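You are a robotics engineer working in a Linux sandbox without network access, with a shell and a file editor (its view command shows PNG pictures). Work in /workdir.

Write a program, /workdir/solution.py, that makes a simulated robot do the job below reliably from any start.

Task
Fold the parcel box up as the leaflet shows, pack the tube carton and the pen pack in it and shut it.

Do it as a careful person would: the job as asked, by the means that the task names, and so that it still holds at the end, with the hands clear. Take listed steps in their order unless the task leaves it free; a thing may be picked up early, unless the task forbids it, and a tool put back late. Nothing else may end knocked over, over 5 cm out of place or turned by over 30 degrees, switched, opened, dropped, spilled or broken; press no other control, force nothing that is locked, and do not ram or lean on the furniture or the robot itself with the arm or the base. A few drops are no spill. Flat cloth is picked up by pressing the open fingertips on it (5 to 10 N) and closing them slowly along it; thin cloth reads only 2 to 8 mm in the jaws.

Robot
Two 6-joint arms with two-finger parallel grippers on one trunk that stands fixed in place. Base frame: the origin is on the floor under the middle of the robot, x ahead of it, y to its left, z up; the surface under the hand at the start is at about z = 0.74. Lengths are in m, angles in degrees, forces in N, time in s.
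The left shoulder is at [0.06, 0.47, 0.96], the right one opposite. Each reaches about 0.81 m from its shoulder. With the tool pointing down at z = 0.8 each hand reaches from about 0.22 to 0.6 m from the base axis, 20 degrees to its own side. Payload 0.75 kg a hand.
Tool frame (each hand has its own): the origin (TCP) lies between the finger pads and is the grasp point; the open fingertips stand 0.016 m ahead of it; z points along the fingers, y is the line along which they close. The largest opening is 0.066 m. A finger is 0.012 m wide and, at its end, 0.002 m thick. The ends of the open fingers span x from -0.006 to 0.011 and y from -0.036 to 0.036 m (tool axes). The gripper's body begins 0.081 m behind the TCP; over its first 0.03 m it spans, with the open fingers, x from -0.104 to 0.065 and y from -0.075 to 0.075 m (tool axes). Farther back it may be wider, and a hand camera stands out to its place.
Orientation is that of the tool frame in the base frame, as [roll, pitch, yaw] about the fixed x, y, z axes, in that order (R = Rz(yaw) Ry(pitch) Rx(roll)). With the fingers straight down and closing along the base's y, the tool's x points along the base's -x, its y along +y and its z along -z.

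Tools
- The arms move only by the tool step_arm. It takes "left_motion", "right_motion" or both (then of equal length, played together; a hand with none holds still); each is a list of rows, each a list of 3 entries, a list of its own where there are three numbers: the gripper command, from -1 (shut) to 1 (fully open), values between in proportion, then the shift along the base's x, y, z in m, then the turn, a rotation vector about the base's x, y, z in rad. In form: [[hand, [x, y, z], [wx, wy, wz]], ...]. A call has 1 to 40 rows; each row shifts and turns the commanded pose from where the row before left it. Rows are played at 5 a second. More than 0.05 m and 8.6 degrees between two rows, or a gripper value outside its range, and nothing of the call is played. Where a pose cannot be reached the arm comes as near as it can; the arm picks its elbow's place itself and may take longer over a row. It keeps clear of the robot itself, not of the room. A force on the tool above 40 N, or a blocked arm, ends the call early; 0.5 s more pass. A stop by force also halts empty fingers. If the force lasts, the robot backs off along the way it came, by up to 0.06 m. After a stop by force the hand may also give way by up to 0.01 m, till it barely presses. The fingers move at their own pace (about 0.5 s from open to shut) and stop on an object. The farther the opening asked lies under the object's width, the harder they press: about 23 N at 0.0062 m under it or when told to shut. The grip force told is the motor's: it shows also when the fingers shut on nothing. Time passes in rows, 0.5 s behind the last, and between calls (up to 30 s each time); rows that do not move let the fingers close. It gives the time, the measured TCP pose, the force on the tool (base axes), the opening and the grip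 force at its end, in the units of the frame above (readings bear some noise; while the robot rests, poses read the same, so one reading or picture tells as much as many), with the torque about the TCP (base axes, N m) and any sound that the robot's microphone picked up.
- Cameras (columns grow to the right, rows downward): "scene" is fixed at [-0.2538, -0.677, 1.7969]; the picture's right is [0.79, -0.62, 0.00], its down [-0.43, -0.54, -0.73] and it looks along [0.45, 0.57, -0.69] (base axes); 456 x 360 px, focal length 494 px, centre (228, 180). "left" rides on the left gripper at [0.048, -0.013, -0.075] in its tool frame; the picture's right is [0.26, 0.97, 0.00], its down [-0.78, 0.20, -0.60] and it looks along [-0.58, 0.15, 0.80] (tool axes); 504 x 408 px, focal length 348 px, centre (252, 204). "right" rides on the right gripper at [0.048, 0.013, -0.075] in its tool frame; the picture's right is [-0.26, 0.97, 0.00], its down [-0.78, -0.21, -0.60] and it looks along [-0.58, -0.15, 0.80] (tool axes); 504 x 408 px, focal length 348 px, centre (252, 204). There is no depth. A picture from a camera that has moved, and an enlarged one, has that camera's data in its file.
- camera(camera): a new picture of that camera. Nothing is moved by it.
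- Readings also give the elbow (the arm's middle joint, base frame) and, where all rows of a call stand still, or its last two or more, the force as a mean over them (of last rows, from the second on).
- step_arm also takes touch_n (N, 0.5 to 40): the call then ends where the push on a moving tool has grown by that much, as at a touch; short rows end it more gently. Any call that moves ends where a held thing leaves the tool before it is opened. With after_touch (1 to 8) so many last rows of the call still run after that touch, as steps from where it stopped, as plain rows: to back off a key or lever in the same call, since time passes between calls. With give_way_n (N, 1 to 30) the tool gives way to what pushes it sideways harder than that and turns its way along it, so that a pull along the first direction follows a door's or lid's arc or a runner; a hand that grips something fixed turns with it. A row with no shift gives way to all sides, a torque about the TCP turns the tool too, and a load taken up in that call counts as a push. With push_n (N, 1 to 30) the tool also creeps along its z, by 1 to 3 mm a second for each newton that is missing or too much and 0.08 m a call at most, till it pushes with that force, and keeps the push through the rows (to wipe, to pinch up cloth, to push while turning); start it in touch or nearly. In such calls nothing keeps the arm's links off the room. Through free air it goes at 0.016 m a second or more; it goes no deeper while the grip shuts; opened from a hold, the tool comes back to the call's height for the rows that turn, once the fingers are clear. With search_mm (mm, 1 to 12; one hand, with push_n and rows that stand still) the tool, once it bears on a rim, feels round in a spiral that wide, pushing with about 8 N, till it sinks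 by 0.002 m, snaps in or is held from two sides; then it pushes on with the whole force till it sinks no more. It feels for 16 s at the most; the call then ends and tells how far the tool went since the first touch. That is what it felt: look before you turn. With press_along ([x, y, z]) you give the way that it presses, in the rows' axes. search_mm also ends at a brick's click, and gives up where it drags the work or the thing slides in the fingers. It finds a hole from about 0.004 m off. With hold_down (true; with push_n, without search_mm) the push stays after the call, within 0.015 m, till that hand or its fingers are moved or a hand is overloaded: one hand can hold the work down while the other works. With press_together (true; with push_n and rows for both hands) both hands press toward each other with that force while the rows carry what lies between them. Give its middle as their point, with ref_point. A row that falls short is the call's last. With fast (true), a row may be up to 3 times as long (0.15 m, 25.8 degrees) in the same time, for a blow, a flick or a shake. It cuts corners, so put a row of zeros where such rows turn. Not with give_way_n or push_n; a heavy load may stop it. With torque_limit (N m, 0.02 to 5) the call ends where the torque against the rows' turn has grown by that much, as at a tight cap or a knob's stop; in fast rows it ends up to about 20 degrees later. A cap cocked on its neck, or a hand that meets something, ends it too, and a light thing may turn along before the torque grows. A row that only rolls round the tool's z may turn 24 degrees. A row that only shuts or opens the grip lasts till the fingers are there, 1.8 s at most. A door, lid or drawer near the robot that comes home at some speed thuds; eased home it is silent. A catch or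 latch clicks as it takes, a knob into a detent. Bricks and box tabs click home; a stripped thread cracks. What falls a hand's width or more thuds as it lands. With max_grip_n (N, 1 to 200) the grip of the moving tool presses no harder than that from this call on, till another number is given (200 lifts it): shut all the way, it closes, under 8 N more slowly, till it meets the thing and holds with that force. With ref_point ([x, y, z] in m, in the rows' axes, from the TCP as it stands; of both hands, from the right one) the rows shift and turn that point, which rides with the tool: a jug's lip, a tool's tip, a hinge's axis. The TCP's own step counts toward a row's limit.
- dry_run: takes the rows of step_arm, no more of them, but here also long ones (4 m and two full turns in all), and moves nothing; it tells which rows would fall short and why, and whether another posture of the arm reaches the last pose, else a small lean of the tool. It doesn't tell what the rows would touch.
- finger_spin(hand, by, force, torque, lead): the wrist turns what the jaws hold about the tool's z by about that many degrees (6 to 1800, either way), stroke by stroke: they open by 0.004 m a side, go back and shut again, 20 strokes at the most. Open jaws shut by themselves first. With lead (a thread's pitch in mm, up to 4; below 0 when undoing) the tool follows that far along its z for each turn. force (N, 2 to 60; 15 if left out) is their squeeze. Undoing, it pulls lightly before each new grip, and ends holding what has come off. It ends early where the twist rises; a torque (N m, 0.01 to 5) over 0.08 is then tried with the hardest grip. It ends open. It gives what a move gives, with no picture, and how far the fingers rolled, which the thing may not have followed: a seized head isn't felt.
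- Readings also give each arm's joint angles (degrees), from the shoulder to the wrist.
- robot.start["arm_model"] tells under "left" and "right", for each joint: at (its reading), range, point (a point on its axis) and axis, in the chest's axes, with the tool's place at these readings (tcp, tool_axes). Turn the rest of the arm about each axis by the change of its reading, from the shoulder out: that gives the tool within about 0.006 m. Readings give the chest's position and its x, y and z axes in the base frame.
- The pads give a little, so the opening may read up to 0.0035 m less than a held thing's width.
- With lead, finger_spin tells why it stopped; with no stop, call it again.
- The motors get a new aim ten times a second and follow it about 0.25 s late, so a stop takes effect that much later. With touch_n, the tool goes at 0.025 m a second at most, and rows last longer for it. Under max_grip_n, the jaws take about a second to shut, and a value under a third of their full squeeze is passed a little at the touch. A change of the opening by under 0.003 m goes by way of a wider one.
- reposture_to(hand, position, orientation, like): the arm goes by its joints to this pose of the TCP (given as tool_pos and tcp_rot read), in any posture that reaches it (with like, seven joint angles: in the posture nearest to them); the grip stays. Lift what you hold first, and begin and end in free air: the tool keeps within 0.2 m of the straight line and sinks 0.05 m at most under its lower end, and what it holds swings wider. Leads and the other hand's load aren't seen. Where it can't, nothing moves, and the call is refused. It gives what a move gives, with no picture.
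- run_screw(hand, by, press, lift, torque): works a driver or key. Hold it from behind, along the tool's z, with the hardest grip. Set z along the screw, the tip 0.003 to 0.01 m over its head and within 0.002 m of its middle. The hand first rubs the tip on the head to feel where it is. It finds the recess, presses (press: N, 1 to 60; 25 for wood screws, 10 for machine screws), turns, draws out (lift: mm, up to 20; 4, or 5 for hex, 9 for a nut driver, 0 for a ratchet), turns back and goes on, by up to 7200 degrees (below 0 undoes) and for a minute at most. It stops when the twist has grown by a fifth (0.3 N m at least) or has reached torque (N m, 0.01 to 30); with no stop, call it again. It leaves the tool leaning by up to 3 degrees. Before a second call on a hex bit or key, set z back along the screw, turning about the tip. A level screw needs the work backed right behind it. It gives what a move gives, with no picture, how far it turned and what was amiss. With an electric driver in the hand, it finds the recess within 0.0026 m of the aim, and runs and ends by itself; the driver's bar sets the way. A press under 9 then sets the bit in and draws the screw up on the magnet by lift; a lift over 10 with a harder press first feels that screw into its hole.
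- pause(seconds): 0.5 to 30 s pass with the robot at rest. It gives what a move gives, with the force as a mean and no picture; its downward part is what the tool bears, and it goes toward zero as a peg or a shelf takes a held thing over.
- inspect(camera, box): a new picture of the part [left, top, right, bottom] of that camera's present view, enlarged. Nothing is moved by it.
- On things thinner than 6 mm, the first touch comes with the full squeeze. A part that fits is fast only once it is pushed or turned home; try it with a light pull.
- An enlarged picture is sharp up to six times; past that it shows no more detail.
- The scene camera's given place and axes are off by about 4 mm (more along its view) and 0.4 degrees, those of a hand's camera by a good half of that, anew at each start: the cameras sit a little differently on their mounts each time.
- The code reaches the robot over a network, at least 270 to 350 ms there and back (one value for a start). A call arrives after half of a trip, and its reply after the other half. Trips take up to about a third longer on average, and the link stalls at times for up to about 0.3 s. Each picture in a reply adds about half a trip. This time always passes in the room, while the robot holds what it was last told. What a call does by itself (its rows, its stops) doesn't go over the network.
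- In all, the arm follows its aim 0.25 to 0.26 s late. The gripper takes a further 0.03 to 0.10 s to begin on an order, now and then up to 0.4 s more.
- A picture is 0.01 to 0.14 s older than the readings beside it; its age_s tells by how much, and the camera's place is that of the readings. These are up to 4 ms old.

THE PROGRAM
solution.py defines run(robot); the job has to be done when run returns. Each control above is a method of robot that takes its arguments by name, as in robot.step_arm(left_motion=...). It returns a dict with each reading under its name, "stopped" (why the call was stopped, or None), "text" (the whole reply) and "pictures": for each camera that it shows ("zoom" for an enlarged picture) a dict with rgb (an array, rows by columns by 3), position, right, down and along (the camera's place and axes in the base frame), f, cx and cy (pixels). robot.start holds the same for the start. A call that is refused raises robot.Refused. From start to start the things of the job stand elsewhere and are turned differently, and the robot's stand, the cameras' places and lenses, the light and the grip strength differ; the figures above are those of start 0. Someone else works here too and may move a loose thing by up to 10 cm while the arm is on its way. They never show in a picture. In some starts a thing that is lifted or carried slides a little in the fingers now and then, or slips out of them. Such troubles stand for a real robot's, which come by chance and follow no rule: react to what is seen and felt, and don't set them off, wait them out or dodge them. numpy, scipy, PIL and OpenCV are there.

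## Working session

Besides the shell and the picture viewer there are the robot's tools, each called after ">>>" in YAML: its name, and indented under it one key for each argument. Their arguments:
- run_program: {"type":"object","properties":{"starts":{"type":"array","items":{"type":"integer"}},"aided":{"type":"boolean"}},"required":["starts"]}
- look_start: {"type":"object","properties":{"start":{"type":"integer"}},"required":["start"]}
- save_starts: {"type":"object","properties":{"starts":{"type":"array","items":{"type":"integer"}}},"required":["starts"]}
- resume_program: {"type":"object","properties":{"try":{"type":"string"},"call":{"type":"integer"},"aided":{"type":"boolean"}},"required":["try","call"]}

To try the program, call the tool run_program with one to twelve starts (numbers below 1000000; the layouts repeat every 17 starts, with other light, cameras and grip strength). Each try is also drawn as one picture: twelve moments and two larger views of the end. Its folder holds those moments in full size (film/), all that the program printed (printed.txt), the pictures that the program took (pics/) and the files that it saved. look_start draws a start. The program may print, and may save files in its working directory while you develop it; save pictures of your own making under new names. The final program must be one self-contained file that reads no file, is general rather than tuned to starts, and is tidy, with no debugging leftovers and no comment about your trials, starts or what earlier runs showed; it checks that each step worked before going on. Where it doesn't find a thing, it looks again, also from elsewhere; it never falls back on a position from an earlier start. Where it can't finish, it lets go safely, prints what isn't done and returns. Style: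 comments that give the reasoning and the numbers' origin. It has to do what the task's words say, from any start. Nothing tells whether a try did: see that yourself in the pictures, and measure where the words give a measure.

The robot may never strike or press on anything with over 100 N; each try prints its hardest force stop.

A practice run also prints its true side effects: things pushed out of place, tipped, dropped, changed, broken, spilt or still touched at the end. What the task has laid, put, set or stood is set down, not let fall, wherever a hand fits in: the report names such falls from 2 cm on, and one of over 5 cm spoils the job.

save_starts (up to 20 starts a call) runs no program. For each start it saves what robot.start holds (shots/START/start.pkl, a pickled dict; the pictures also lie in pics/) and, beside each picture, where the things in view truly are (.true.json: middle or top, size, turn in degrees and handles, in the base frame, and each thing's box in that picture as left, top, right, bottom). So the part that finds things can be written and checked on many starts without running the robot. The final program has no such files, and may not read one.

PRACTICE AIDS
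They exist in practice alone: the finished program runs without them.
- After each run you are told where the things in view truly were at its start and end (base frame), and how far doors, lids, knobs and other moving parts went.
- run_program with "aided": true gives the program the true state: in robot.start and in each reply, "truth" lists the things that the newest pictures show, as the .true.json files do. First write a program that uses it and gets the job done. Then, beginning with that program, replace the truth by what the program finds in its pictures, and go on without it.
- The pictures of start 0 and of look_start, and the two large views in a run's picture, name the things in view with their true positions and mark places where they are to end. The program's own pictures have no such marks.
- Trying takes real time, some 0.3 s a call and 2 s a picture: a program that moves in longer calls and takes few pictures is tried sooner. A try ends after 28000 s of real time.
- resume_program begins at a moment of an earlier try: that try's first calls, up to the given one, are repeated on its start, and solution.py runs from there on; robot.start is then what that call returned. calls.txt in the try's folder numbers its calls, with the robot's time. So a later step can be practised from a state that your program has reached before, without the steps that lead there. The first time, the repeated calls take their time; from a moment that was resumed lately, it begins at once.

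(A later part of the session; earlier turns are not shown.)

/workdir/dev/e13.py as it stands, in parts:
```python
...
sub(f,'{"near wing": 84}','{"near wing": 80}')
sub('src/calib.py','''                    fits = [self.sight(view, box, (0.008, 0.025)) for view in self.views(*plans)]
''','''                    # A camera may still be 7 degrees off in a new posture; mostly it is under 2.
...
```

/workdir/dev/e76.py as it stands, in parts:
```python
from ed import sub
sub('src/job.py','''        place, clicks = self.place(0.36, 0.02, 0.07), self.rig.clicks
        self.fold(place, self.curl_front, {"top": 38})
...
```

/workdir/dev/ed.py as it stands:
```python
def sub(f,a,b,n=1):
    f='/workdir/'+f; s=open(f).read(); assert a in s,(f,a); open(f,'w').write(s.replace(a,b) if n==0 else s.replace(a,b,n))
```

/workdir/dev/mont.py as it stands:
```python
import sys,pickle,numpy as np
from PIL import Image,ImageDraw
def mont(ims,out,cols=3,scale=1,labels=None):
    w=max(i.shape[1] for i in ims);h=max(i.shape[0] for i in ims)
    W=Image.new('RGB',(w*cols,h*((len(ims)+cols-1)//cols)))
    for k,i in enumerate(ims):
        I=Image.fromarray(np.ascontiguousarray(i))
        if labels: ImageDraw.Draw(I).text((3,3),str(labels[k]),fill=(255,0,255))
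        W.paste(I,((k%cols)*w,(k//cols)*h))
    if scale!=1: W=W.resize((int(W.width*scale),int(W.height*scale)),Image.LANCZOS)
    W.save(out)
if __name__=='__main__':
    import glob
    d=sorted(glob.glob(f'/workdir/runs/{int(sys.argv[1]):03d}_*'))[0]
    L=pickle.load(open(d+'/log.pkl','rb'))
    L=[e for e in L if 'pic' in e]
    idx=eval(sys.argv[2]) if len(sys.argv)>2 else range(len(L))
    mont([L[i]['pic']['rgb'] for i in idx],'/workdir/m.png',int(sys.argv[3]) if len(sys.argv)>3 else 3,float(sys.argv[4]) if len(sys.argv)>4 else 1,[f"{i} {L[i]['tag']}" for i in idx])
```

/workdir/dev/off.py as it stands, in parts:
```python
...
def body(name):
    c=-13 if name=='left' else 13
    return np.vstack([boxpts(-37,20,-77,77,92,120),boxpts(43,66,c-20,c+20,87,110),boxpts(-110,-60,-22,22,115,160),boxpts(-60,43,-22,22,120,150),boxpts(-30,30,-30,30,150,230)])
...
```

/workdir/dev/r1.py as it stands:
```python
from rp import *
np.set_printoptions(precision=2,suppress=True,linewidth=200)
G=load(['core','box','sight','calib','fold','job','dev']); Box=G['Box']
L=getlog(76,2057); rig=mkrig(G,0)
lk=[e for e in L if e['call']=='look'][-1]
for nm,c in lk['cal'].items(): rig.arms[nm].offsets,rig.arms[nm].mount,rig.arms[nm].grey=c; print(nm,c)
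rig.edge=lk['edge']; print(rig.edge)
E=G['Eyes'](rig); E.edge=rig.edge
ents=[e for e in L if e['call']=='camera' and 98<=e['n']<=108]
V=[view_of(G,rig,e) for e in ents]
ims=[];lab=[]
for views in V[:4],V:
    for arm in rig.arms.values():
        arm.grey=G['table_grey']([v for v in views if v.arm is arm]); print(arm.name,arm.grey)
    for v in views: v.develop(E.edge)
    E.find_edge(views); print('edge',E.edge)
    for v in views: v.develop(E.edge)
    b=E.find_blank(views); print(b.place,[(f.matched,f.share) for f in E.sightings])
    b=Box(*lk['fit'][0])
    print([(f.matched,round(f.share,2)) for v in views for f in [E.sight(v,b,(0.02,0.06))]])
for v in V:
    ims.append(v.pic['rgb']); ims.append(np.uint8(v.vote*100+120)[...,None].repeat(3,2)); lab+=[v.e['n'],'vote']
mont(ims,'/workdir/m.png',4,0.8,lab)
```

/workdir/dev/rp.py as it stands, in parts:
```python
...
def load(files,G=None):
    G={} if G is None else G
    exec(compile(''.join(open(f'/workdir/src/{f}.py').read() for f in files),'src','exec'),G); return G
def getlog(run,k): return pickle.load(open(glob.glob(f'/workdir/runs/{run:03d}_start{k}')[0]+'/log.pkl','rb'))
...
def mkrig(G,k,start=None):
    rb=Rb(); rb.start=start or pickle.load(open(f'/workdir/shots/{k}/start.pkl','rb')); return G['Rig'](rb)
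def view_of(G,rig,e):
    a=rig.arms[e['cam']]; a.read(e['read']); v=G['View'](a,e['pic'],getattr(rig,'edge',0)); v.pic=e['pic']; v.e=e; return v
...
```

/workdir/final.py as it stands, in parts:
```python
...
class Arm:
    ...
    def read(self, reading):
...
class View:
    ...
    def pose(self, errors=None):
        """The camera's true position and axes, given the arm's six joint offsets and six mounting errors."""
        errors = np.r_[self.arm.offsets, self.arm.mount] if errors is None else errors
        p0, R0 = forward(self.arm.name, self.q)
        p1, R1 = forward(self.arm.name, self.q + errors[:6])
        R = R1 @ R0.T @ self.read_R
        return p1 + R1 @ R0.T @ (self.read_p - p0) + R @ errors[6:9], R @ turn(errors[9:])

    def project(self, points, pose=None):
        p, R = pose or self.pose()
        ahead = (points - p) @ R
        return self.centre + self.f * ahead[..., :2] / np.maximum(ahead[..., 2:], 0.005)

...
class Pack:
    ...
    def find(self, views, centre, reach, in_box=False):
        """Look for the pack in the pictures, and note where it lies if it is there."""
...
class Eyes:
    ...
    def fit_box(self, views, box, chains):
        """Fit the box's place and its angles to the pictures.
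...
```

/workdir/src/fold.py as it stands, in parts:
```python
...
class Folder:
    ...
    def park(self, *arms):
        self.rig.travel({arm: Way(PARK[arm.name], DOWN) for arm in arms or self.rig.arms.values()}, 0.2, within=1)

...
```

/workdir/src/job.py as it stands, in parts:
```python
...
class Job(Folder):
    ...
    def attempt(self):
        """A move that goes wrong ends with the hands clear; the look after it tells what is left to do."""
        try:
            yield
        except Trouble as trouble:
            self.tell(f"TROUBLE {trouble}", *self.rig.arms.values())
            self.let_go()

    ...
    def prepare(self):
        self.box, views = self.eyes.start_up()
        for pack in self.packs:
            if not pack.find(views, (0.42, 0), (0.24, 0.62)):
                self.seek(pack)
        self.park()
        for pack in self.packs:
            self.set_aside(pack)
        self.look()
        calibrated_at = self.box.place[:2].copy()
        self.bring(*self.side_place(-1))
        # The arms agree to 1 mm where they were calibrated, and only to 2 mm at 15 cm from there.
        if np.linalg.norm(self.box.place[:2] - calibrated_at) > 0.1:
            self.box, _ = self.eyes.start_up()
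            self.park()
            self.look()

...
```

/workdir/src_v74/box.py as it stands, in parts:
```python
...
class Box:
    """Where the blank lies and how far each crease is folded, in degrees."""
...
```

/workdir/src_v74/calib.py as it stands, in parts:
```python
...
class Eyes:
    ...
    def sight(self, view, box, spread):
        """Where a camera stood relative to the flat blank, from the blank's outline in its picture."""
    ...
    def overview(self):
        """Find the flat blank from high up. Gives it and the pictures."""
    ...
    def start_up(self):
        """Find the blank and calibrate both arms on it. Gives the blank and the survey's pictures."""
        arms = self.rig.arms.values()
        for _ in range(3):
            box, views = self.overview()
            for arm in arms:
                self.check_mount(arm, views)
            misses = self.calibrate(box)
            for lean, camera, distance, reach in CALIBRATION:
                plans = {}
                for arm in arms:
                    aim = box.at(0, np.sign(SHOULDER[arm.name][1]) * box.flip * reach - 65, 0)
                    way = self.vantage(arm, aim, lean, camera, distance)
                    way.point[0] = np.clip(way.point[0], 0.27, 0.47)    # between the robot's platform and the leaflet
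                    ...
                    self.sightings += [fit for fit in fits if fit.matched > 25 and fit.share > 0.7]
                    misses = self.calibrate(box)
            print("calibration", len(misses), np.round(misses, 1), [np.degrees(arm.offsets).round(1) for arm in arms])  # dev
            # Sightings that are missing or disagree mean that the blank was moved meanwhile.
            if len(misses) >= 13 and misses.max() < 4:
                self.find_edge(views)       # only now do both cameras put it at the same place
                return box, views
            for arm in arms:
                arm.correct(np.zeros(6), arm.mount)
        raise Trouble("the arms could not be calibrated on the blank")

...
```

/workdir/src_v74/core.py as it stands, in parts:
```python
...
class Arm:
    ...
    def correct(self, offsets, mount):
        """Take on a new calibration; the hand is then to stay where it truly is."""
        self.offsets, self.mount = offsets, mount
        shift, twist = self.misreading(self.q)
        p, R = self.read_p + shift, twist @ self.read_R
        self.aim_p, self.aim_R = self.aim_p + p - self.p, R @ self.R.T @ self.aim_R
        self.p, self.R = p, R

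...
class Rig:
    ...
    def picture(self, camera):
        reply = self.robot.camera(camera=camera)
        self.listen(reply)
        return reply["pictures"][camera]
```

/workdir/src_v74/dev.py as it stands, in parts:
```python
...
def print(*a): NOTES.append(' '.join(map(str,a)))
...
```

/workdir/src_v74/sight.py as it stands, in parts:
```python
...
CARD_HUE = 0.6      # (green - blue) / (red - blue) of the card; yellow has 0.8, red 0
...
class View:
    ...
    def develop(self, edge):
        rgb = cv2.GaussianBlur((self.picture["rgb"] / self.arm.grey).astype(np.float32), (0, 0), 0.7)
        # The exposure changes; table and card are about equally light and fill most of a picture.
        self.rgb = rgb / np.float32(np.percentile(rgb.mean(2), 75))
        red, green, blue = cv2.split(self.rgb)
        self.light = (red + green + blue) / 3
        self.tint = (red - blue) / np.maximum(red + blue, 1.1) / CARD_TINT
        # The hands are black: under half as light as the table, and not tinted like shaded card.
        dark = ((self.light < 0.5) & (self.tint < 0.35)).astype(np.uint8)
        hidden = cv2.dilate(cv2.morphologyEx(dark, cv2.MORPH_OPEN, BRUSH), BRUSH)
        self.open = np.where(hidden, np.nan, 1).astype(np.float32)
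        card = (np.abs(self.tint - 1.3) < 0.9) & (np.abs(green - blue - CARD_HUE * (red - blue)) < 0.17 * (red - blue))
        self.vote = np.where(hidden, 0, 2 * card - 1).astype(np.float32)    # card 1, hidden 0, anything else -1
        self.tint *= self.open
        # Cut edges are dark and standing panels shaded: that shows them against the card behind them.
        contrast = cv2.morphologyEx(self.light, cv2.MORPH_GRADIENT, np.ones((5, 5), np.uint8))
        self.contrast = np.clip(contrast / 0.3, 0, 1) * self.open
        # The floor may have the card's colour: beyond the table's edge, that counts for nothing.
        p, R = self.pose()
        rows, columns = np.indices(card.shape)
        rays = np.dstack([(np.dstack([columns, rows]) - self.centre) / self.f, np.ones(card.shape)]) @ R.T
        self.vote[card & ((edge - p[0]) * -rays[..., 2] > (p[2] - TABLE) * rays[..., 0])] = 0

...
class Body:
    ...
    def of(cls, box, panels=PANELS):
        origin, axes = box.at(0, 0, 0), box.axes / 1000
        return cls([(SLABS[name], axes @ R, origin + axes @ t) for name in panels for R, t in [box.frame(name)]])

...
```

```bash
cd /workdir; cp -r src src_v76; cd dev; cat ed.py; cat > e77.py <<'E'
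from ed import sub
sub('src/sight.py','''        self.light = (red + green + blue) / 3
        self.tint =''','''        self.light = (red + green + blue) / 3
        # Overexposed card runs out of red first; its green and blue tell how much is missing.
        red = np.where(self.picture["rgb"][..., 0] > 247, np.maximum(red, blue + (green - blue) / CARD_HUE), red)
        self.tint =''')
sub('src/calib.py','''        arms = self.rig.arms.values()
        for _ in range(3):
            box, views = self.overview()''','''        arms = self.rig.arms.values()
        known = {arm: (arm.offsets, arm.mount) for arm in arms}
        for _ in range(3):
            box, views = self.overview()''')
sub('src/calib.py','''                arm.correct(np.zeros(6), arm.mount)''','''                arm.correct(*known[arm])''')
sub('src/job.py','''            self.box, _ = self.eyes.start_up()
            self.park()''','''            with self.attempt():    # if this fails, the first calibration stays
                self.box, _ = self.eyes.start_up()
            self.park()''')
E
python3 e77.py; python3 r1.py; cat l8.py | head -60; sed -n 1,140p ../src/core.py
```

```text
def sub(f,a,b,n=1):
    f='/workdir/'+f; s=open(f).read(); assert a in s,(f,a); open(f,'w').write(s.replace(a,b) if n==0 else s.replace(a,b,n))
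left (array([-0. , -0. ,  0. ,  0.1,  0. ,  0. ]), array([-0.,  0.,  0.,  0., -0.,  0.]), array([1., 1., 1.]))
right (array([ 0.,  0., -0.,  0.,  0.,  0.]), array([ 0.,  0., -0., -0.,  0., -0.]), array([1., 1., 1.]))
0.17750000000000005
left [1. 1. 1.]
right [1. 1. 1.]
edge 0.17500000000000004
[0.4 0.1 1.5] [(157, 1.0), (127, 0.8037974683544303)]
[(19, 0.95), (35, 0.97), (151, 1.0), (124, 0.8)]
left [1. 1. 1.]
right [1. 1. 1.]
edge 0.17500000000000004
[0.4 0.1 1.5] [(158, 1.0), (125, 0.8012820512820513), (49, 1.0), (51, 0.9622641509433962), (93, 1.0), (74, 0.7708333333333334)]
[(19, 0.95), (35, 0.97), (157, 1.0), (124, 0.8), (49, 1.0), (52, 0.96), (94, 1.0), (80, 0.78)]
from l1 import *
for k in (1,4,10,13,15,16):
    L=getlog(64,k); rig=mkrig(G,k); rig.edge=.2
    e=[e for e in L if e['call']=='look']
    if e:
        for n,a in rig.arms.items(): a.offsets,a.mount,a.grey=e[0]['cal'][n]
    else:
        C,pl=pickle.load(open('/workdir/cal63.pkl','rb'))[k]
        for n,a in rig.arms.items(): a.offsets,a.mount,a.grey=C[n]
    P=[e for e in L if e['call']=='camera' and e['cam']!='scene']
    V=[view_of(G,rig,p) for p in P[:4]]; T={t['name']:t for p in P[:4] for t in p['truth']}
    out=[]
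    for p in G['packs']():
        t0=time.time(); ok=p.find(V,(.42,0),(.24,.62)); s=p.score; c=np.array(T[p.name]['centre'][:2]); err=(p.centre-c)*1e3 if ok else None; dt=time.time()-t0
        p.find(V,(.42,-np.sign(c[1])*.22),(.24,.4)); out.append(f"{p.name} {s:.2f} err {err} false {p.score:.2f} {dt:.1f}s")
    print(k,out)
    # close looks
    i0=[i for i,p in enumerate(P) if p['tag']][0]
    for e in P[17:i0]:
        T={t['name']:t for t in e['truth']}
        for p in G['packs']():
            if p.name in T and np.linalg.norm(np.array(T[p.name]['centre'][:2])-e['read'][e['cam']+'_tool_pos'][:2])<.06:
                c=np.array(T[p.name]['centre'][:2]); p.find([view_of(G,rig,e)],c,(.04,.04)); print('   close',p.name,round(p.score,2),(p.centre-c)*1e3)
import contextlib
import itertools
import math
import re

import cv2
import numpy as np
from scipy.optimize import least_squares
from scipy.spatial.transform import Rotation

TABLE = 0.74
UP = np.array([0.0, 0.0, 1.0])


class Trouble(Exception):
    """A step did not work; the message says which."""


def turn(vector):
    return Rotation.from_rotvec(vector).as_matrix()


def turn_vector(matrix):
    return Rotation.from_matrix(matrix).as_rotvec()


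def unit(vector):
    return np.asarray(vector, float) / np.linalg.norm(vector)


def sin(degrees):
    return math.sin(math.radians(degrees))


def cos(degrees):
    return math.cos(math.radians(degrees))


def tool_axes(along, side):
    """The tool's orientation: fingers along `along`, camera toward `side`."""
    z = unit(along)
    x = unit(side - z * np.dot(side, z))
    return np.stack([x, np.cross(z, x), z], 1)


# ---------------------------------------------------------------------------
# The arms
# ---------------------------------------------------------------------------

# Link lengths as in robot.start["arm_model"]. The upper arm has a 60 mm dog-leg.
UPPER_ARM, DOG_LEG, FOREARM, WRIST_TO_TCP = 0.30594, math.atan2(0.06, 0.3), 0.300, 0.1997
SHOULDER = {"left": np.array([0.06, 0.47, 0.96]), "right": np.array([0.06, -0.47, 0.96])}
JOINT_RANGE = np.radians([[-173, 173], [-102, 68], [4, 176], [-173, 173], [-103, 124], [-173, 173]])
WRIST_TO_TOOL = np.array([[0, 0, 1.0], [0, 1, 0], [-1, 0, 0]])
TIP = 0.016         # the fingertips stand this far ahead of the TCP
WIDEST = 0.066
STRETCH = 0.585     # shoulder to wrist with the elbow still bent by 30 degrees
# Measured on the arms: how far each joint trails its aim through friction, and
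# its stiffness in N m/rad.
DEAD_BAND = np.radians([0.15, 0.7, 0.45, 0.2, 0.35, 0.3])
STIFFNESS = np.array([73.0, 200, 220, 60, 120, 20])


def rot_x(a):
    c, s = math.cos(a), math.sin(a)
    return np.array([[1, 0, 0], [0, c, -s], [0, s, c]])


def rot_y(a):
    c, s = math.cos(a), math.sin(a)
    return np.array([[c, 0, s], [0, 1, 0], [-s, 0, c]])


def rot_z(a):
    c, s = math.cos(a), math.sin(a)
    return np.array([[c, -s, 0], [s, c, 0], [0, 0, 1]])


def forward(name, q, jacobian=False):
    """TCP position and orientation (and the Jacobian) for six joint angles."""
    waist = rot_z(q[0])
    elbow = SHOULDER[name] + waist @ rot_y(q[1] + DOG_LEG) @ [0, 0, UPPER_ARM]
    fore = waist @ rot_y(q[1] + q[2] - math.pi / 2)
    wrist = elbow + fore[:, 0] * FOREARM
    rolled = fore @ rot_x(q[3])
    R = rolled @ rot_y(q[4]) @ rot_x(q[5]) @ WRIST_TO_TOOL
    p = wrist + R[:, 2] * WRIST_TO_TCP
    if not jacobian:
        return p, R
    axes = np.array([UP, waist[:, 1], waist[:, 1], fore[:, 0], rolled[:, 1], R[:, 2]])
    pivots = np.array([SHOULDER[name], SHOULDER[name], elbow, wrist, wrist, wrist])
    return np.vstack([np.cross(axes, p - pivots).T, axes.T])


def inverse(name, p, R):
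    """Joint angles for a TCP pose, elbow up and wrist bent down; None if out of range."""
    d = p - R[:, 2] * WRIST_TO_TCP - SHOULDER[name]
    out, reach = math.hypot(d[0], d[1]), np.linalg.norm(d)
    if not 0.15 < reach < UPPER_ARM + FOREARM - 0.002:
        return None
    upper = math.atan2(out, d[2]) - math.acos(
        (UPPER_ARM ** 2 + reach ** 2 - FOREARM ** 2) / (2 * UPPER_ARM * reach))
    waist = math.atan2(d[1], d[0])
    pitch = math.atan2(UPPER_ARM * math.cos(upper) - d[2], out - UPPER_ARM * math.sin(upper))
    M = (rot_z(waist) @ rot_y(pitch)).T @ R @ WRIST_TO_TOOL.T
    q = np.array([waist, upper - DOG_LEG, pitch + math.pi / 2 - upper + DOG_LEG,
                  math.atan2(M[1, 0], -M[2, 0]), math.acos(np.clip(M[0, 0], -1, 1)),
                  math.atan2(M[0, 1], M[0, 2])])
    return q if ((JOINT_RANGE[:, 0] < q) & (q < JOINT_RANGE[:, 1])).all() else None


class Way:
    """A waypoint; what is left out stays as it was.

    `point` is where the middle between the fingertips goes or, with `finger`
    (a direction), the inner edge of the fingertip on that side. `push` is the
    force that the hand is to exert there.
    """

    def __init__(self, point=None, R=None, opening=None, push=None, finger=None, rows=None):
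        self.point, self.R, self.opening = point, R, opening
        self.push, self.finger, self.rows = push, finger, rows


def tip_offset(R, opening, finger):
    """From the TCP to the fingertip that a Way names, in the base frame."""
    side = 0 if finger is None else np.sign(R[:, 1] @ finger)
    return R @ [0, side * max(opening, 0) / 2, TIP]


class Arm:
    """One arm: turns wanted true poses and forces into rows for step_arm.

    Three things stand between command and fingertip. The joints read a little
    wrong (`offsets`, found with the hand camera). They sag (`sag`, learned
    whenever the hand rests in free air). And they trail and give like springs
    with friction, which is added to the command beforehand; that is also how
    the hand is made to push with a given force.
    """
```

View /workdir/m.png

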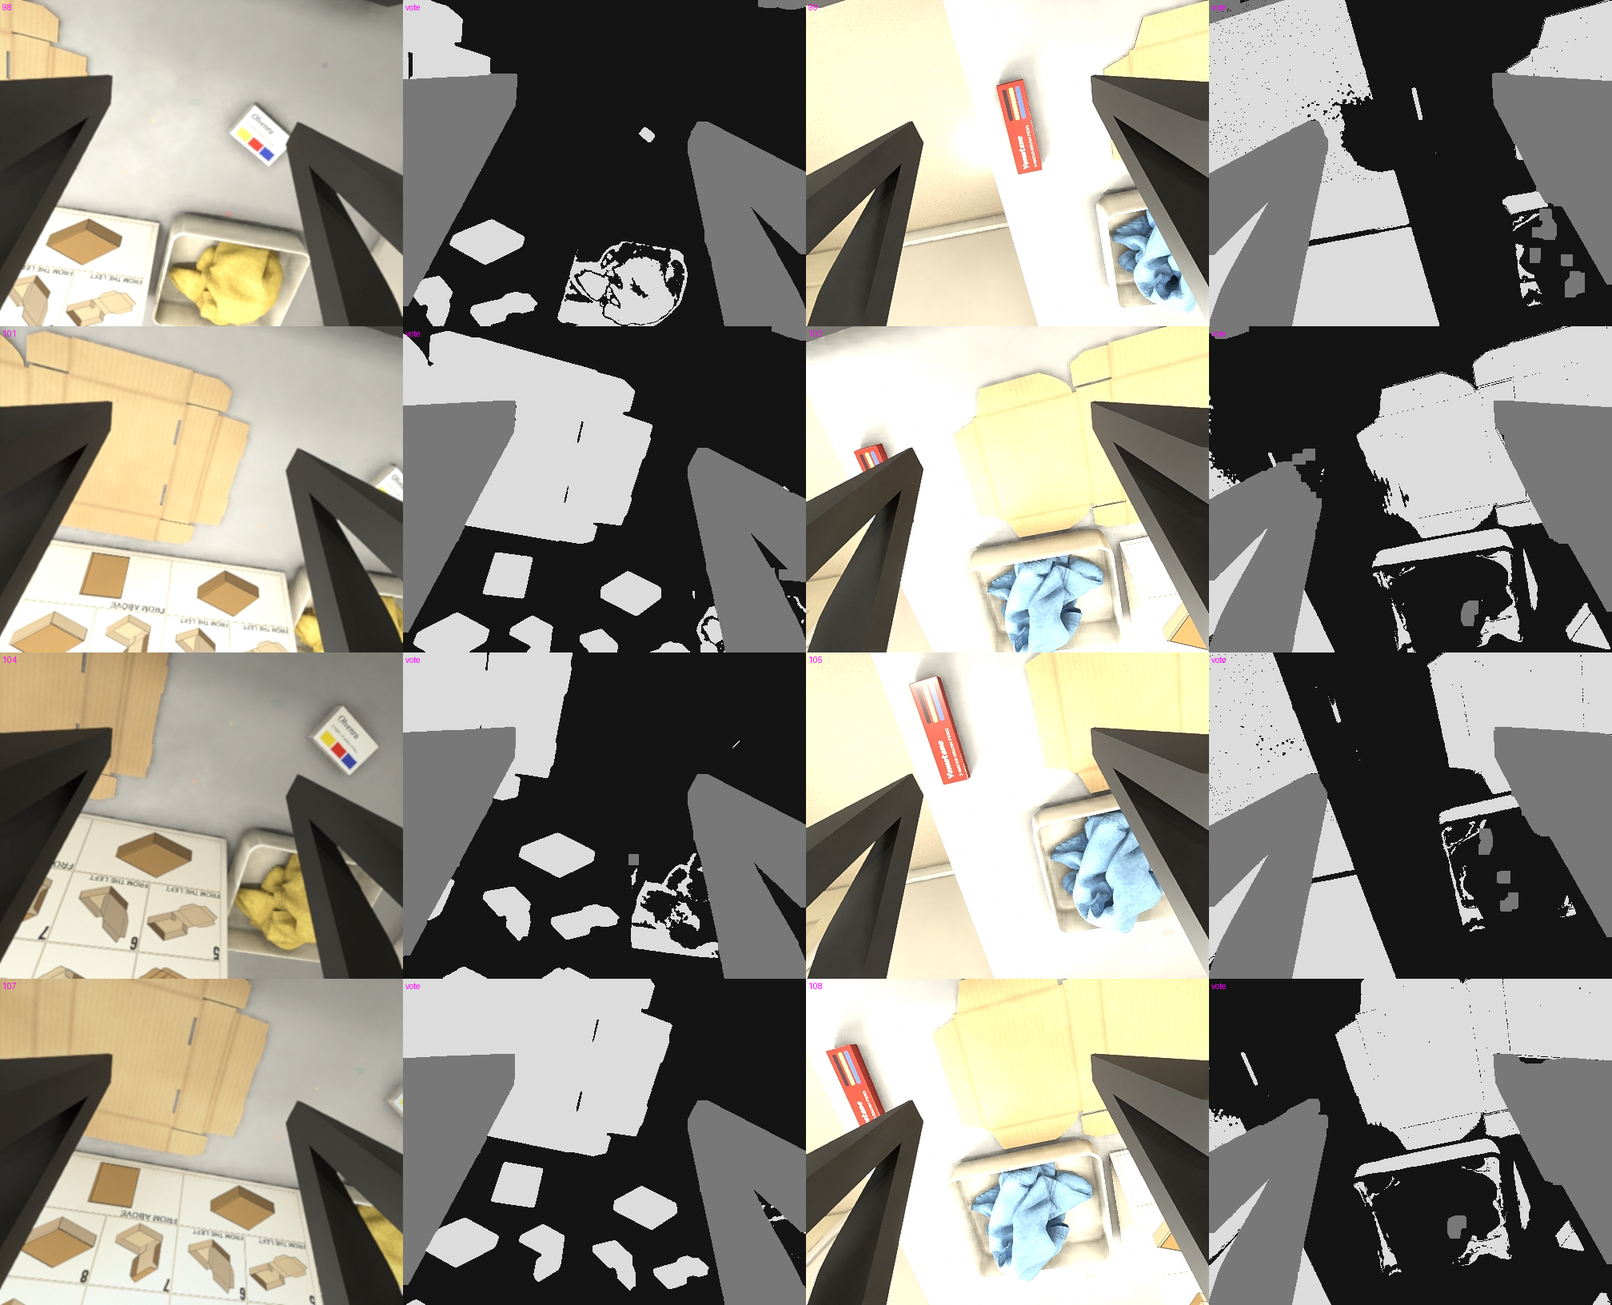

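```bash
cd /workdir/dev; python3 - <<'E'
from ed import sub
sub('src/sight.py','''        red = np.where(self.picture["rgb"][..., 0] > 247, np.maximum(red, blue + (green - blue) / CARD_HUE), red)
''','''        clipped = rgb[..., 0] * self.arm.grey[0] > 245
        red = np.where(clipped, np.maximum(red, blue + (green - blue) / CARD_HUE), red)
''')
E
cat > r3.py <<'E'
from rp import *
from multiprocessing import Pool
def load2(d):
    G={}; exec(compile(''.join(open(f'/workdir/{d}/{f}.py').read() for f in ['core','box','sight','calib']),'src','exec'),G); return G
GS=[load2('src_v76'),load2('src')]
def f(a):
    run,k=a; L=getlog(run,k); out=[]
    for G in GS:
        rig=mkrig(G,k%17); E=G['Eyes'](rig); res=[]
        for i,lk in enumerate(L):
            if lk['call']!='look' or L[i-1]['call']!='camera' or L[i-2]['call']!='camera': continue
            for nm,c in lk['cal'].items(): rig.arms[nm].offsets,rig.arms[nm].mount,rig.arms[nm].grey=c
            rig.edge=lk['edge']; b=G['Box'](*lk['fit'][0]); b.angle=dict(lk['fit'][1])
            fit=E.fit_box([view_of(G,rig,e) for e in L[i-2:i]],b,[])
            res.append([fit.share,*(fit.box.place-lk['true'][0])[:2]*1e3,max([0]+[abs(fit.box.angle[n]-lk['true'][1][n]) for n in b.angle if n not in('top','inner')])])
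        r=np.array(res); out.append(f"share mean {r[:,0].mean():.3f} min {r[:,0].min():.2f} sd {r[:,1:3].std(0).round(2)} ang {np.median(r[:,3]):.1f}")
    print(a,out,flush=True)
with Pool(2) as P: P.map(f,[(76,2057),(73,1049),(74,1077),(74,46),(76,2072),(73,1039)],1)
E
time python3 r3.py
```

```text
(76, 2057) ['share mean 0.730 min 0.53 sd [0.34 0.39] ang 0.3', 'share mean 0.804 min 0.68 sd [0.42 0.88] ang 0.3']
(73, 1049) ['share mean 0.972 min 0.84 sd [0.8  0.64] ang 4.5', 'share mean 0.972 min 0.84 sd [0.8  0.65] ang 4.5']
(74, 1077) ['share mean 0.973 min 0.89 sd [0.45 0.72] ang 6.1', 'share mean 0.972 min 0.89 sd [0.45 0.7 ] ang 6.1']
(74, 46) ['share mean 0.952 min 0.86 sd [0.7  0.67] ang 5.7', 'share mean 0.950 min 0.85 sd [0.7  0.66] ang 5.7']
(76, 2072) ['share mean 0.990 min 0.95 sd [0.37 0.51] ang 5.7', 'share mean 0.990 min 0.94 sd [0.37 0.51] ang 5.7']
(73, 1039) ['share mean 0.984 min 0.91 sd [0.62 0.43] ang 4.7', 'share mean 0.984 min 0.91 sd [0.62 0.43] ang 4.8']
real	0m31.349s
user	0m53.364s
sys	0m2.549s
```

```bash
cd /workdir/dev; cat > r4.py <<'E'
from rp import *
np.set_printoptions(precision=1,suppress=True,linewidth=200)
G=load(['core','box','sight','calib','fold','job','dev'])
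def over(pic,g):
    p=dict(pic); p['rgb']=np.uint8(np.clip(pic['rgb'].astype(float)*g,0,255)); return p
ims=[];lab=[]
for run,k in (76,2047),(76,2050),(76,2072):
    L=getlog(run,k); rig=mkrig(G,k%17); lk=[e for e in L if e['call']=='look'][-1]
    for nm,c in lk['cal'].items(): rig.arms[nm].offsets,rig.arms[nm].mount,rig.arms[nm].grey=c
    rig.edge=lk['edge']
    P=[e for e in L if e['call']=='camera' and e['cam']!='scene']
    def scaled(e,level):
        v=view_of(G,rig,e); q=np.percentile(e['pic']['rgb'].mean(2),75)
        return v if level is None else view_of(G,rig,dict(e,pic=over(e['pic'],level/q)))
    T={t['name']:t for p in P[:4] for t in p['truth']}
    for p in G['packs']():
        out=[]
        for level in None,250,290:
            ok=p.find([scaled(e,level) for e in P[:4]],(.42,0),(.24,.62)); out.append(f"{p.score:.2f} {(p.centre-T[p.name]['centre'][:2])*1e3 if ok else None}")
        print(k,'survey',p.name,out)
    for e in P[17:]:
        T={t['name']:t for t in e['truth']}
        for p in G['packs']():
            if p.name in T and not e['tag'] and np.linalg.norm(np.array(T[p.name]['centre'][:2])-e['read'][e['cam']+'_tool_pos'][:2])<.06 and e['read'][e['cam']+'_tool_pos'][2]<0.9:
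                c=np.array(T[p.name]['centre'][:2]); out=[]
                for level in None,250,290:
                    p.centre=c; v=scaled(e,level); p.find([v],c,(.04,.04)); out.append(f"{p.score:.2f} {(p.centre-c)*1e3}")
                print('   close',e['n'],p.name,out)
E
time python3 r4.py
```

```text
2047 survey tube carton ['0.81 [10.2 -6.2]', '0.70 [10.2 -6.2]', '0.62 [11.  -6.2]']
2047 survey pen pack ['0.81 [-0.4 -5.8]', '0.75 [-0.4 -6. ]', '0.70 [-1.2 -6. ]']
   close 35 tube carton ['0.82 [10.6 -5.2]', '0.74 [10.4 -5.2]', '0.66 [10.4 -5.2]']
   close 40 tube carton ['0.75 [10.4 -5.2]', '0.73 [10.4 -5.2]', '0.69 [10.4 -5.2]']
   close 52 tube carton ['0.79 [ 9.8 -5.2]', '0.66 [ 9.8 -5.2]', '0.59 [ 9.8 -5.2]']
   close 54 tube carton ['0.81 [ 9.6 -5.2]', '0.71 [ 9.8 -5.2]', '0.66 [ 9.6 -5.2]']
   close 56 tube carton ['0.79 [10.4 -5.2]', '0.68 [10.4 -5.2]', '0.64 [10.4 -5.2]']
   close 61 tube carton ['0.82 [ 9.8 -5.2]', '0.82 [ 9.8 -4.4]', '0.80 [ 9.8 -4.4]']
   close 74 tube carton ['0.83 [10.4 -5.2]', '0.73 [10.4 -5.2]', '0.67 [10.4 -5.2]']
   close 77 pen pack ['0.61 [-0.8 -4.6]', '0.56 [-0.8 -4.6]', '0.52 [-1.6 -5.4]']
   close 79 pen pack ['0.71 [-0.8 -3.8]', '0.69 [-0.8 -3.8]', '0.66 [-0.8 -3.8]']
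   close 90 pen pack ['0.81 [ 0.  -5.2]', '0.79 [ 0.  -5.2]', '0.79 [ 0.  -5.2]']
   close 497 pen pack ['0.84 [ 0.  -5.2]', '0.82 [ 0.  -5.2]', '0.82 [ 0.  -5.2]']
   close 502 pen pack ['0.74 [ 0.  -5.2]', '0.72 [ 0.  -5.2]', '0.72 [ 0.  -5.2]']
   close 525 tube carton ['0.81 [11.2 -5.2]', '0.70 [11.2 -5.2]', '0.64 [11.2 -5.2]']
   close 528 tube carton ['0.80 [11.2 -4.4]', '0.80 [11.2 -4.4]', '0.78 [10.4 -4.4]']
2050 survey tube carton ['0.91 [-0.8 -2.8]', '0.87 [-0.8 -2.8]', '0.82 [-0.8 -2.8]']
2050 survey pen pack ['0.77 [-4. -2.]', '0.70 [-4. -2.]', '0.67 [-4.  -1.2]']
   close 37 pen pack ['0.65 [-3.8 -1.4]', '0.59 [-3.8 -1.4]', '0.56 [-3.8 -1.4]']
   close 42 pen pack ['0.58 [-3.  -1.4]', '0.52 [-3.  -1.4]', '0.49 [-3.  -1.4]']
   close 55 pen pack ['0.88 [-4.6 -2.2]', '0.86 [-4.6 -2.2]', '0.85 [-4.6 -2.2]']
   close 103 pen pack ['0.06 [0. 0.]', '0.12 [0. 0.]', '0.15 [0. 0.]']
   close 536 pen pack ['0.87 [-4.6 -2.2]', '0.85 [-4.6 -2.2]', '0.85 [-4.4 -2.2]']
   close 541 pen pack ['0.74 [-4.6 -2.2]', '0.72 [-4.6 -2.2]', '0.72 [-4.6 -2.2]']
   close 567 tube carton ['0.91 [-0.8 -2.2]', '0.88 [-0.8 -2.2]', '0.85 [-0.8 -2.2]']
   close 582 tube carton ['0.82 [ 0.  -0.8]', '0.80 [-0.8 -0.8]', '0.85 [-0.8 -0.8]']
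   close 587 tube carton ['0.78 [-0.8 -0.8]', '0.75 [-0.8 -0.8]', '0.82 [-0.8 -0.8]']
2072 survey tube carton ['0.92 [ 7.  -0.2]', '0.89 [ 7.  -0.2]', '0.84 [ 7.  -0.2]']
2072 survey pen pack ['0.85 [1.8 0.4]', '0.80 [1.8 0.4]', '0.75 [1.8 0.4]']
   close 43 tube carton ['0.81 [6.8 0. ]', '0.74 [6.8 0. ]', '0.66 [6.8 0. ]']
   close 46 tube carton ['0.77 [6.8 0. ]', '0.76 [6.8 0. ]', '0.72 [6.8 0. ]']
   close 58 tube carton ['0.81 [6.8 0. ]', '0.72 [6.8 0. ]', '0.65 [7.6 0. ]']
   close 61 pen pack ['0.76 [2.4 0.8]', '0.70 [2.4 0.8]', '0.65 [1.6 0. ]']
   close 76 pen pack ['0.78 [1.6 0.6]', '0.72 [0.8 0.6]', '0.66 [0.8 0.6]']
   close 81 pen pack ['0.62 [2.2 0.8]', '0.59 [1.6 0. ]', '0.57 [1.6 0. ]']
   close 92 pen pack ['0.79 [3. 0.]', '0.76 [2.2 0. ]', '0.75 [2.2 0. ]']
   close 496 tube carton ['0.78 [7.6 0. ]', '0.70 [7.6 0. ]', '0.63 [7.4 0. ]']
   close 501 tube carton ['0.83 [ 6.8 -0.8]', '0.83 [ 6.8 -0.8]', '0.80 [ 6.8 -0.8]']
   close 525 pen pack ['0.84 [3. 0.]', '0.80 [2.2 0. ]', '0.78 [2.2 0. ]']
   close 530 pen pack ['0.73 [3. 0.]', '0.71 [3. 0.]', '0.71 [3. 0.]']
real	1m31.731s
user	1m32.311s
sys	0m2.510s
```

```bash
cd /workdir/dev; cat > r5.py <<'E'
from rp import *
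np.set_printoptions(precision=2,suppress=True,linewidth=220)
G=load(['core','box','sight','calib','fold','job','dev']); Box=G['Box']
L=getlog(76,2057); rig=mkrig(G,0)
for n in 57,73,77,96:
    i=next(i for i,e in enumerate(L) if e.get('n')==n); lk=L[i+1]
    for nm,c in lk['cal'].items(): rig.arms[nm].offsets,rig.arms[nm].mount,rig.arms[nm].grey=c
    rig.edge=lk['edge']; b=Box(*lk['fit'][0]); body=G['Body'].of(b)
    v=view_of(G,rig,L[i]); pose=v.pose()
    w,nn,f=G['find_edges'](v,pose,body,v.tint,4)
    q=v.project(body.edges[:,:,0][w].mean(0),pose); m=(q*nn).sum(1)-f
    print(n,len(m),'nan',np.isnan(m).sum(),'miss pct',np.nanpercentile(m,[10,30,50,70,90]))
    for j in range(0,len(m),25):
        line=q[j]+nn[j]*np.arange(-5,6)[:,None]
        print('   ',f"{m[j]:.1f}",G['sample'](v.tint,line[None])[0], G['sample'](v.picture['rgb'].astype(np.float32),line[None])[0][:,2].round())
E
python3 r5.py
```

```text
57 171 nan 3 miss pct [-1.2 -0.9 -0.5  0.1  0.8]
    0.1 [1.1 1.  1.  0.9 0.8 0.6 0.5 0.4 0.3 0.3 0.3] [161. 163. 166. 169. 173. 178. 189. 195. 197. 199. 199.]
    0.3 [1.1 1.1 1.  1.  0.8 0.6 0.4 0.3 0.2 0.2 0.2] [155. 156. 159. 162. 168. 182. 193. 199. 199. 200. 200.]
    -0.6 [1.2 1.2 1.2 1.1 1.  0.8 0.6 0.3 0.2 0.2 0.2] [177. 176. 177. 179. 184. 195. 218. 235. 240. 242. 239.]
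    -0.8 [1.1 1.1 1.1 1.1 1.  0.9 0.6 0.3 0.2 0.1 0.1] [183. 183. 183. 182. 185. 194. 217. 237. 245. 248. 249.]
    -0.9 [1.1 1.1 1.1 1.1 1.1 0.9 0.7 0.4 0.2 0.2 0.1] [182. 181. 182. 182. 184. 193. 210. 233. 241. 243. 245.]
    -1.2 [1.1 1.1 1.1 1.1 1.1 0.9 0.7 0.5 0.3 0.2 0.2] [184. 185. 185. 184. 185. 190. 203. 221. 235. 240. 242.]
    0.8 [1.1 1.1 1.  0.8 0.7 0.5 0.3 0.2 0.2 0.2 0.2] [168. 172. 184. 183.  87. 156. 210. 203. 205. 211. 216.]
73 176 nan 3 miss pct [-3.9 -1.9 -0.5  0.3  1.7]
    -0.4 [0.9 0.9 0.9 0.9 0.8 0.7 0.5 0.4 0.4 0.3 0.3] [191. 195. 196. 197. 196. 193. 208. 205. 211. 226. 226.]
    0.2 [1.  0.9 0.9 0.8 0.7 0.5 0.4 0.3 0.3 0.3 0.3] [179. 183. 183. 192. 196. 210. 229. 235. 236. 238. 238.]
    -1.8 [0.9 0.9 0.9 0.9 0.9 0.8 0.6 0.4 0.2 0.  0. ] [198. 196. 197. 198. 200. 201. 209. 230. 246. 253. 255.]
    -0.6 [0.8 0.8 0.8 0.8 0.7 0.5 0.3 0.1 0.  0.  0. ] [206. 206. 206. 205. 206. 215. 236. 248. 254. 255. 255.]
    1.5 [1.1 0.9 0.6 0.7 0.4 0.2 0.2 0.2 0.2 0.2 0.3] [184. 190. 201.  45. 193. 207. 201. 204. 210. 215. 210.]
    0.8 [1.2 1.1 1.1 0.9 0.7 0.5 0.3 0.2 0.2 0.2 0.2] [159. 159. 164. 176. 128. 134. 151. 160. 175. 185. 189.]
    0.2 [1.2 1.2 1.2 1.1 0.9 0.6 0.4 0.3 0.2 0.2 0.2] [164. 161. 160. 161. 166. 183. 198. 205. 210. 212. 212.]
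    0.2 [0.8 0.8 0.8 0.8 0.7 0.5 0.4 0.3 0.3 0.2 0.2] [202. 201. 202. 204. 209. 214. 224. 227. 229. 229. 225.]
77 110 nan 1 miss pct [-1.8 -1.3 -1.1 -0.4  0.9]
    0.9 [1.1 1.1 1.1 0.9 0.7 0.5 0.3 0.3 0.3 0.3 0.3] [174. 176. 182. 190. 197. 213. 224. 228. 229. 228. 229.]
    -1.3 [0.8 0.7 0.7 0.7 0.7 0.6 0.5 0.3 0.2 0.1 0. ] [204. 206. 207. 205. 204. 210. 223. 237. 245. 249. 253.]
    -0.7 [1.1 1.1 1.1 1.1 1.  0.9 0.6 0.4 0.3 0.2 0.2] [171. 172. 171. 171. 176. 188. 204. 219. 225. 224. 226.]
    -0.3 [1.2 1.2 1.2 1.2 1.1 0.8 0.5 0.4 0.3 0.3 0.5] [165. 167. 166. 158. 167. 180. 177. 170. 173. 177. 129.]
    -1.2 [1.2 1.2 1.2 1.2 1.1 0.9 0.8 0.5 0.3 0.2 0.2] [134. 135. 143. 142. 142. 154. 153. 133. 147. 153. 155.]
96 129 nan 35 miss pct [-2.3 -1.5 -0.8  0.1  0.8]
    -3.2 [0.7 0.7 0.8 0.8 0.8 0.9 0.9 0.8 0.6 0.5 0.4] [208. 206. 204. 200. 199. 199. 196. 196. 188. 172. 179.]
    nan [0.2 0.2 0.2 0.1 0.1 0.1 0.1 0.1 0.  0.  0. ] [243. 241. 242. 245. 249. 251. 249. 249. 253. 255. 255.]
    -0.8 [0.9 0.9 0.9 0.9 0.8 0.7 0.4 0.2 0.1 0.  0. ] [197. 196. 199. 197. 199. 207. 227. 243. 250. 251. 254.]
    -0.4 [1.2 1.2 1.2 1.2 1.1 0.7 0.6 0.4 0.2 0.2 0.3] [175. 170. 171. 165. 173. 201.  98.  89.  98.  98.  93.]
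    -2.1 [1.  1.  0.9 0.9 0.9 0.8 0.8 0.6 0.4 0.2 0.1] [190. 192. 194. 195. 196. 199. 205. 215. 230. 233. 243.]
    1.6 [0.8 0.7 0.7 0.6 0.4 0.3 0.2 0.2 0.2 0.2 0.2] [206. 207. 207. 207. 199. 210. 216. 220. 223. 226. 227.]
```

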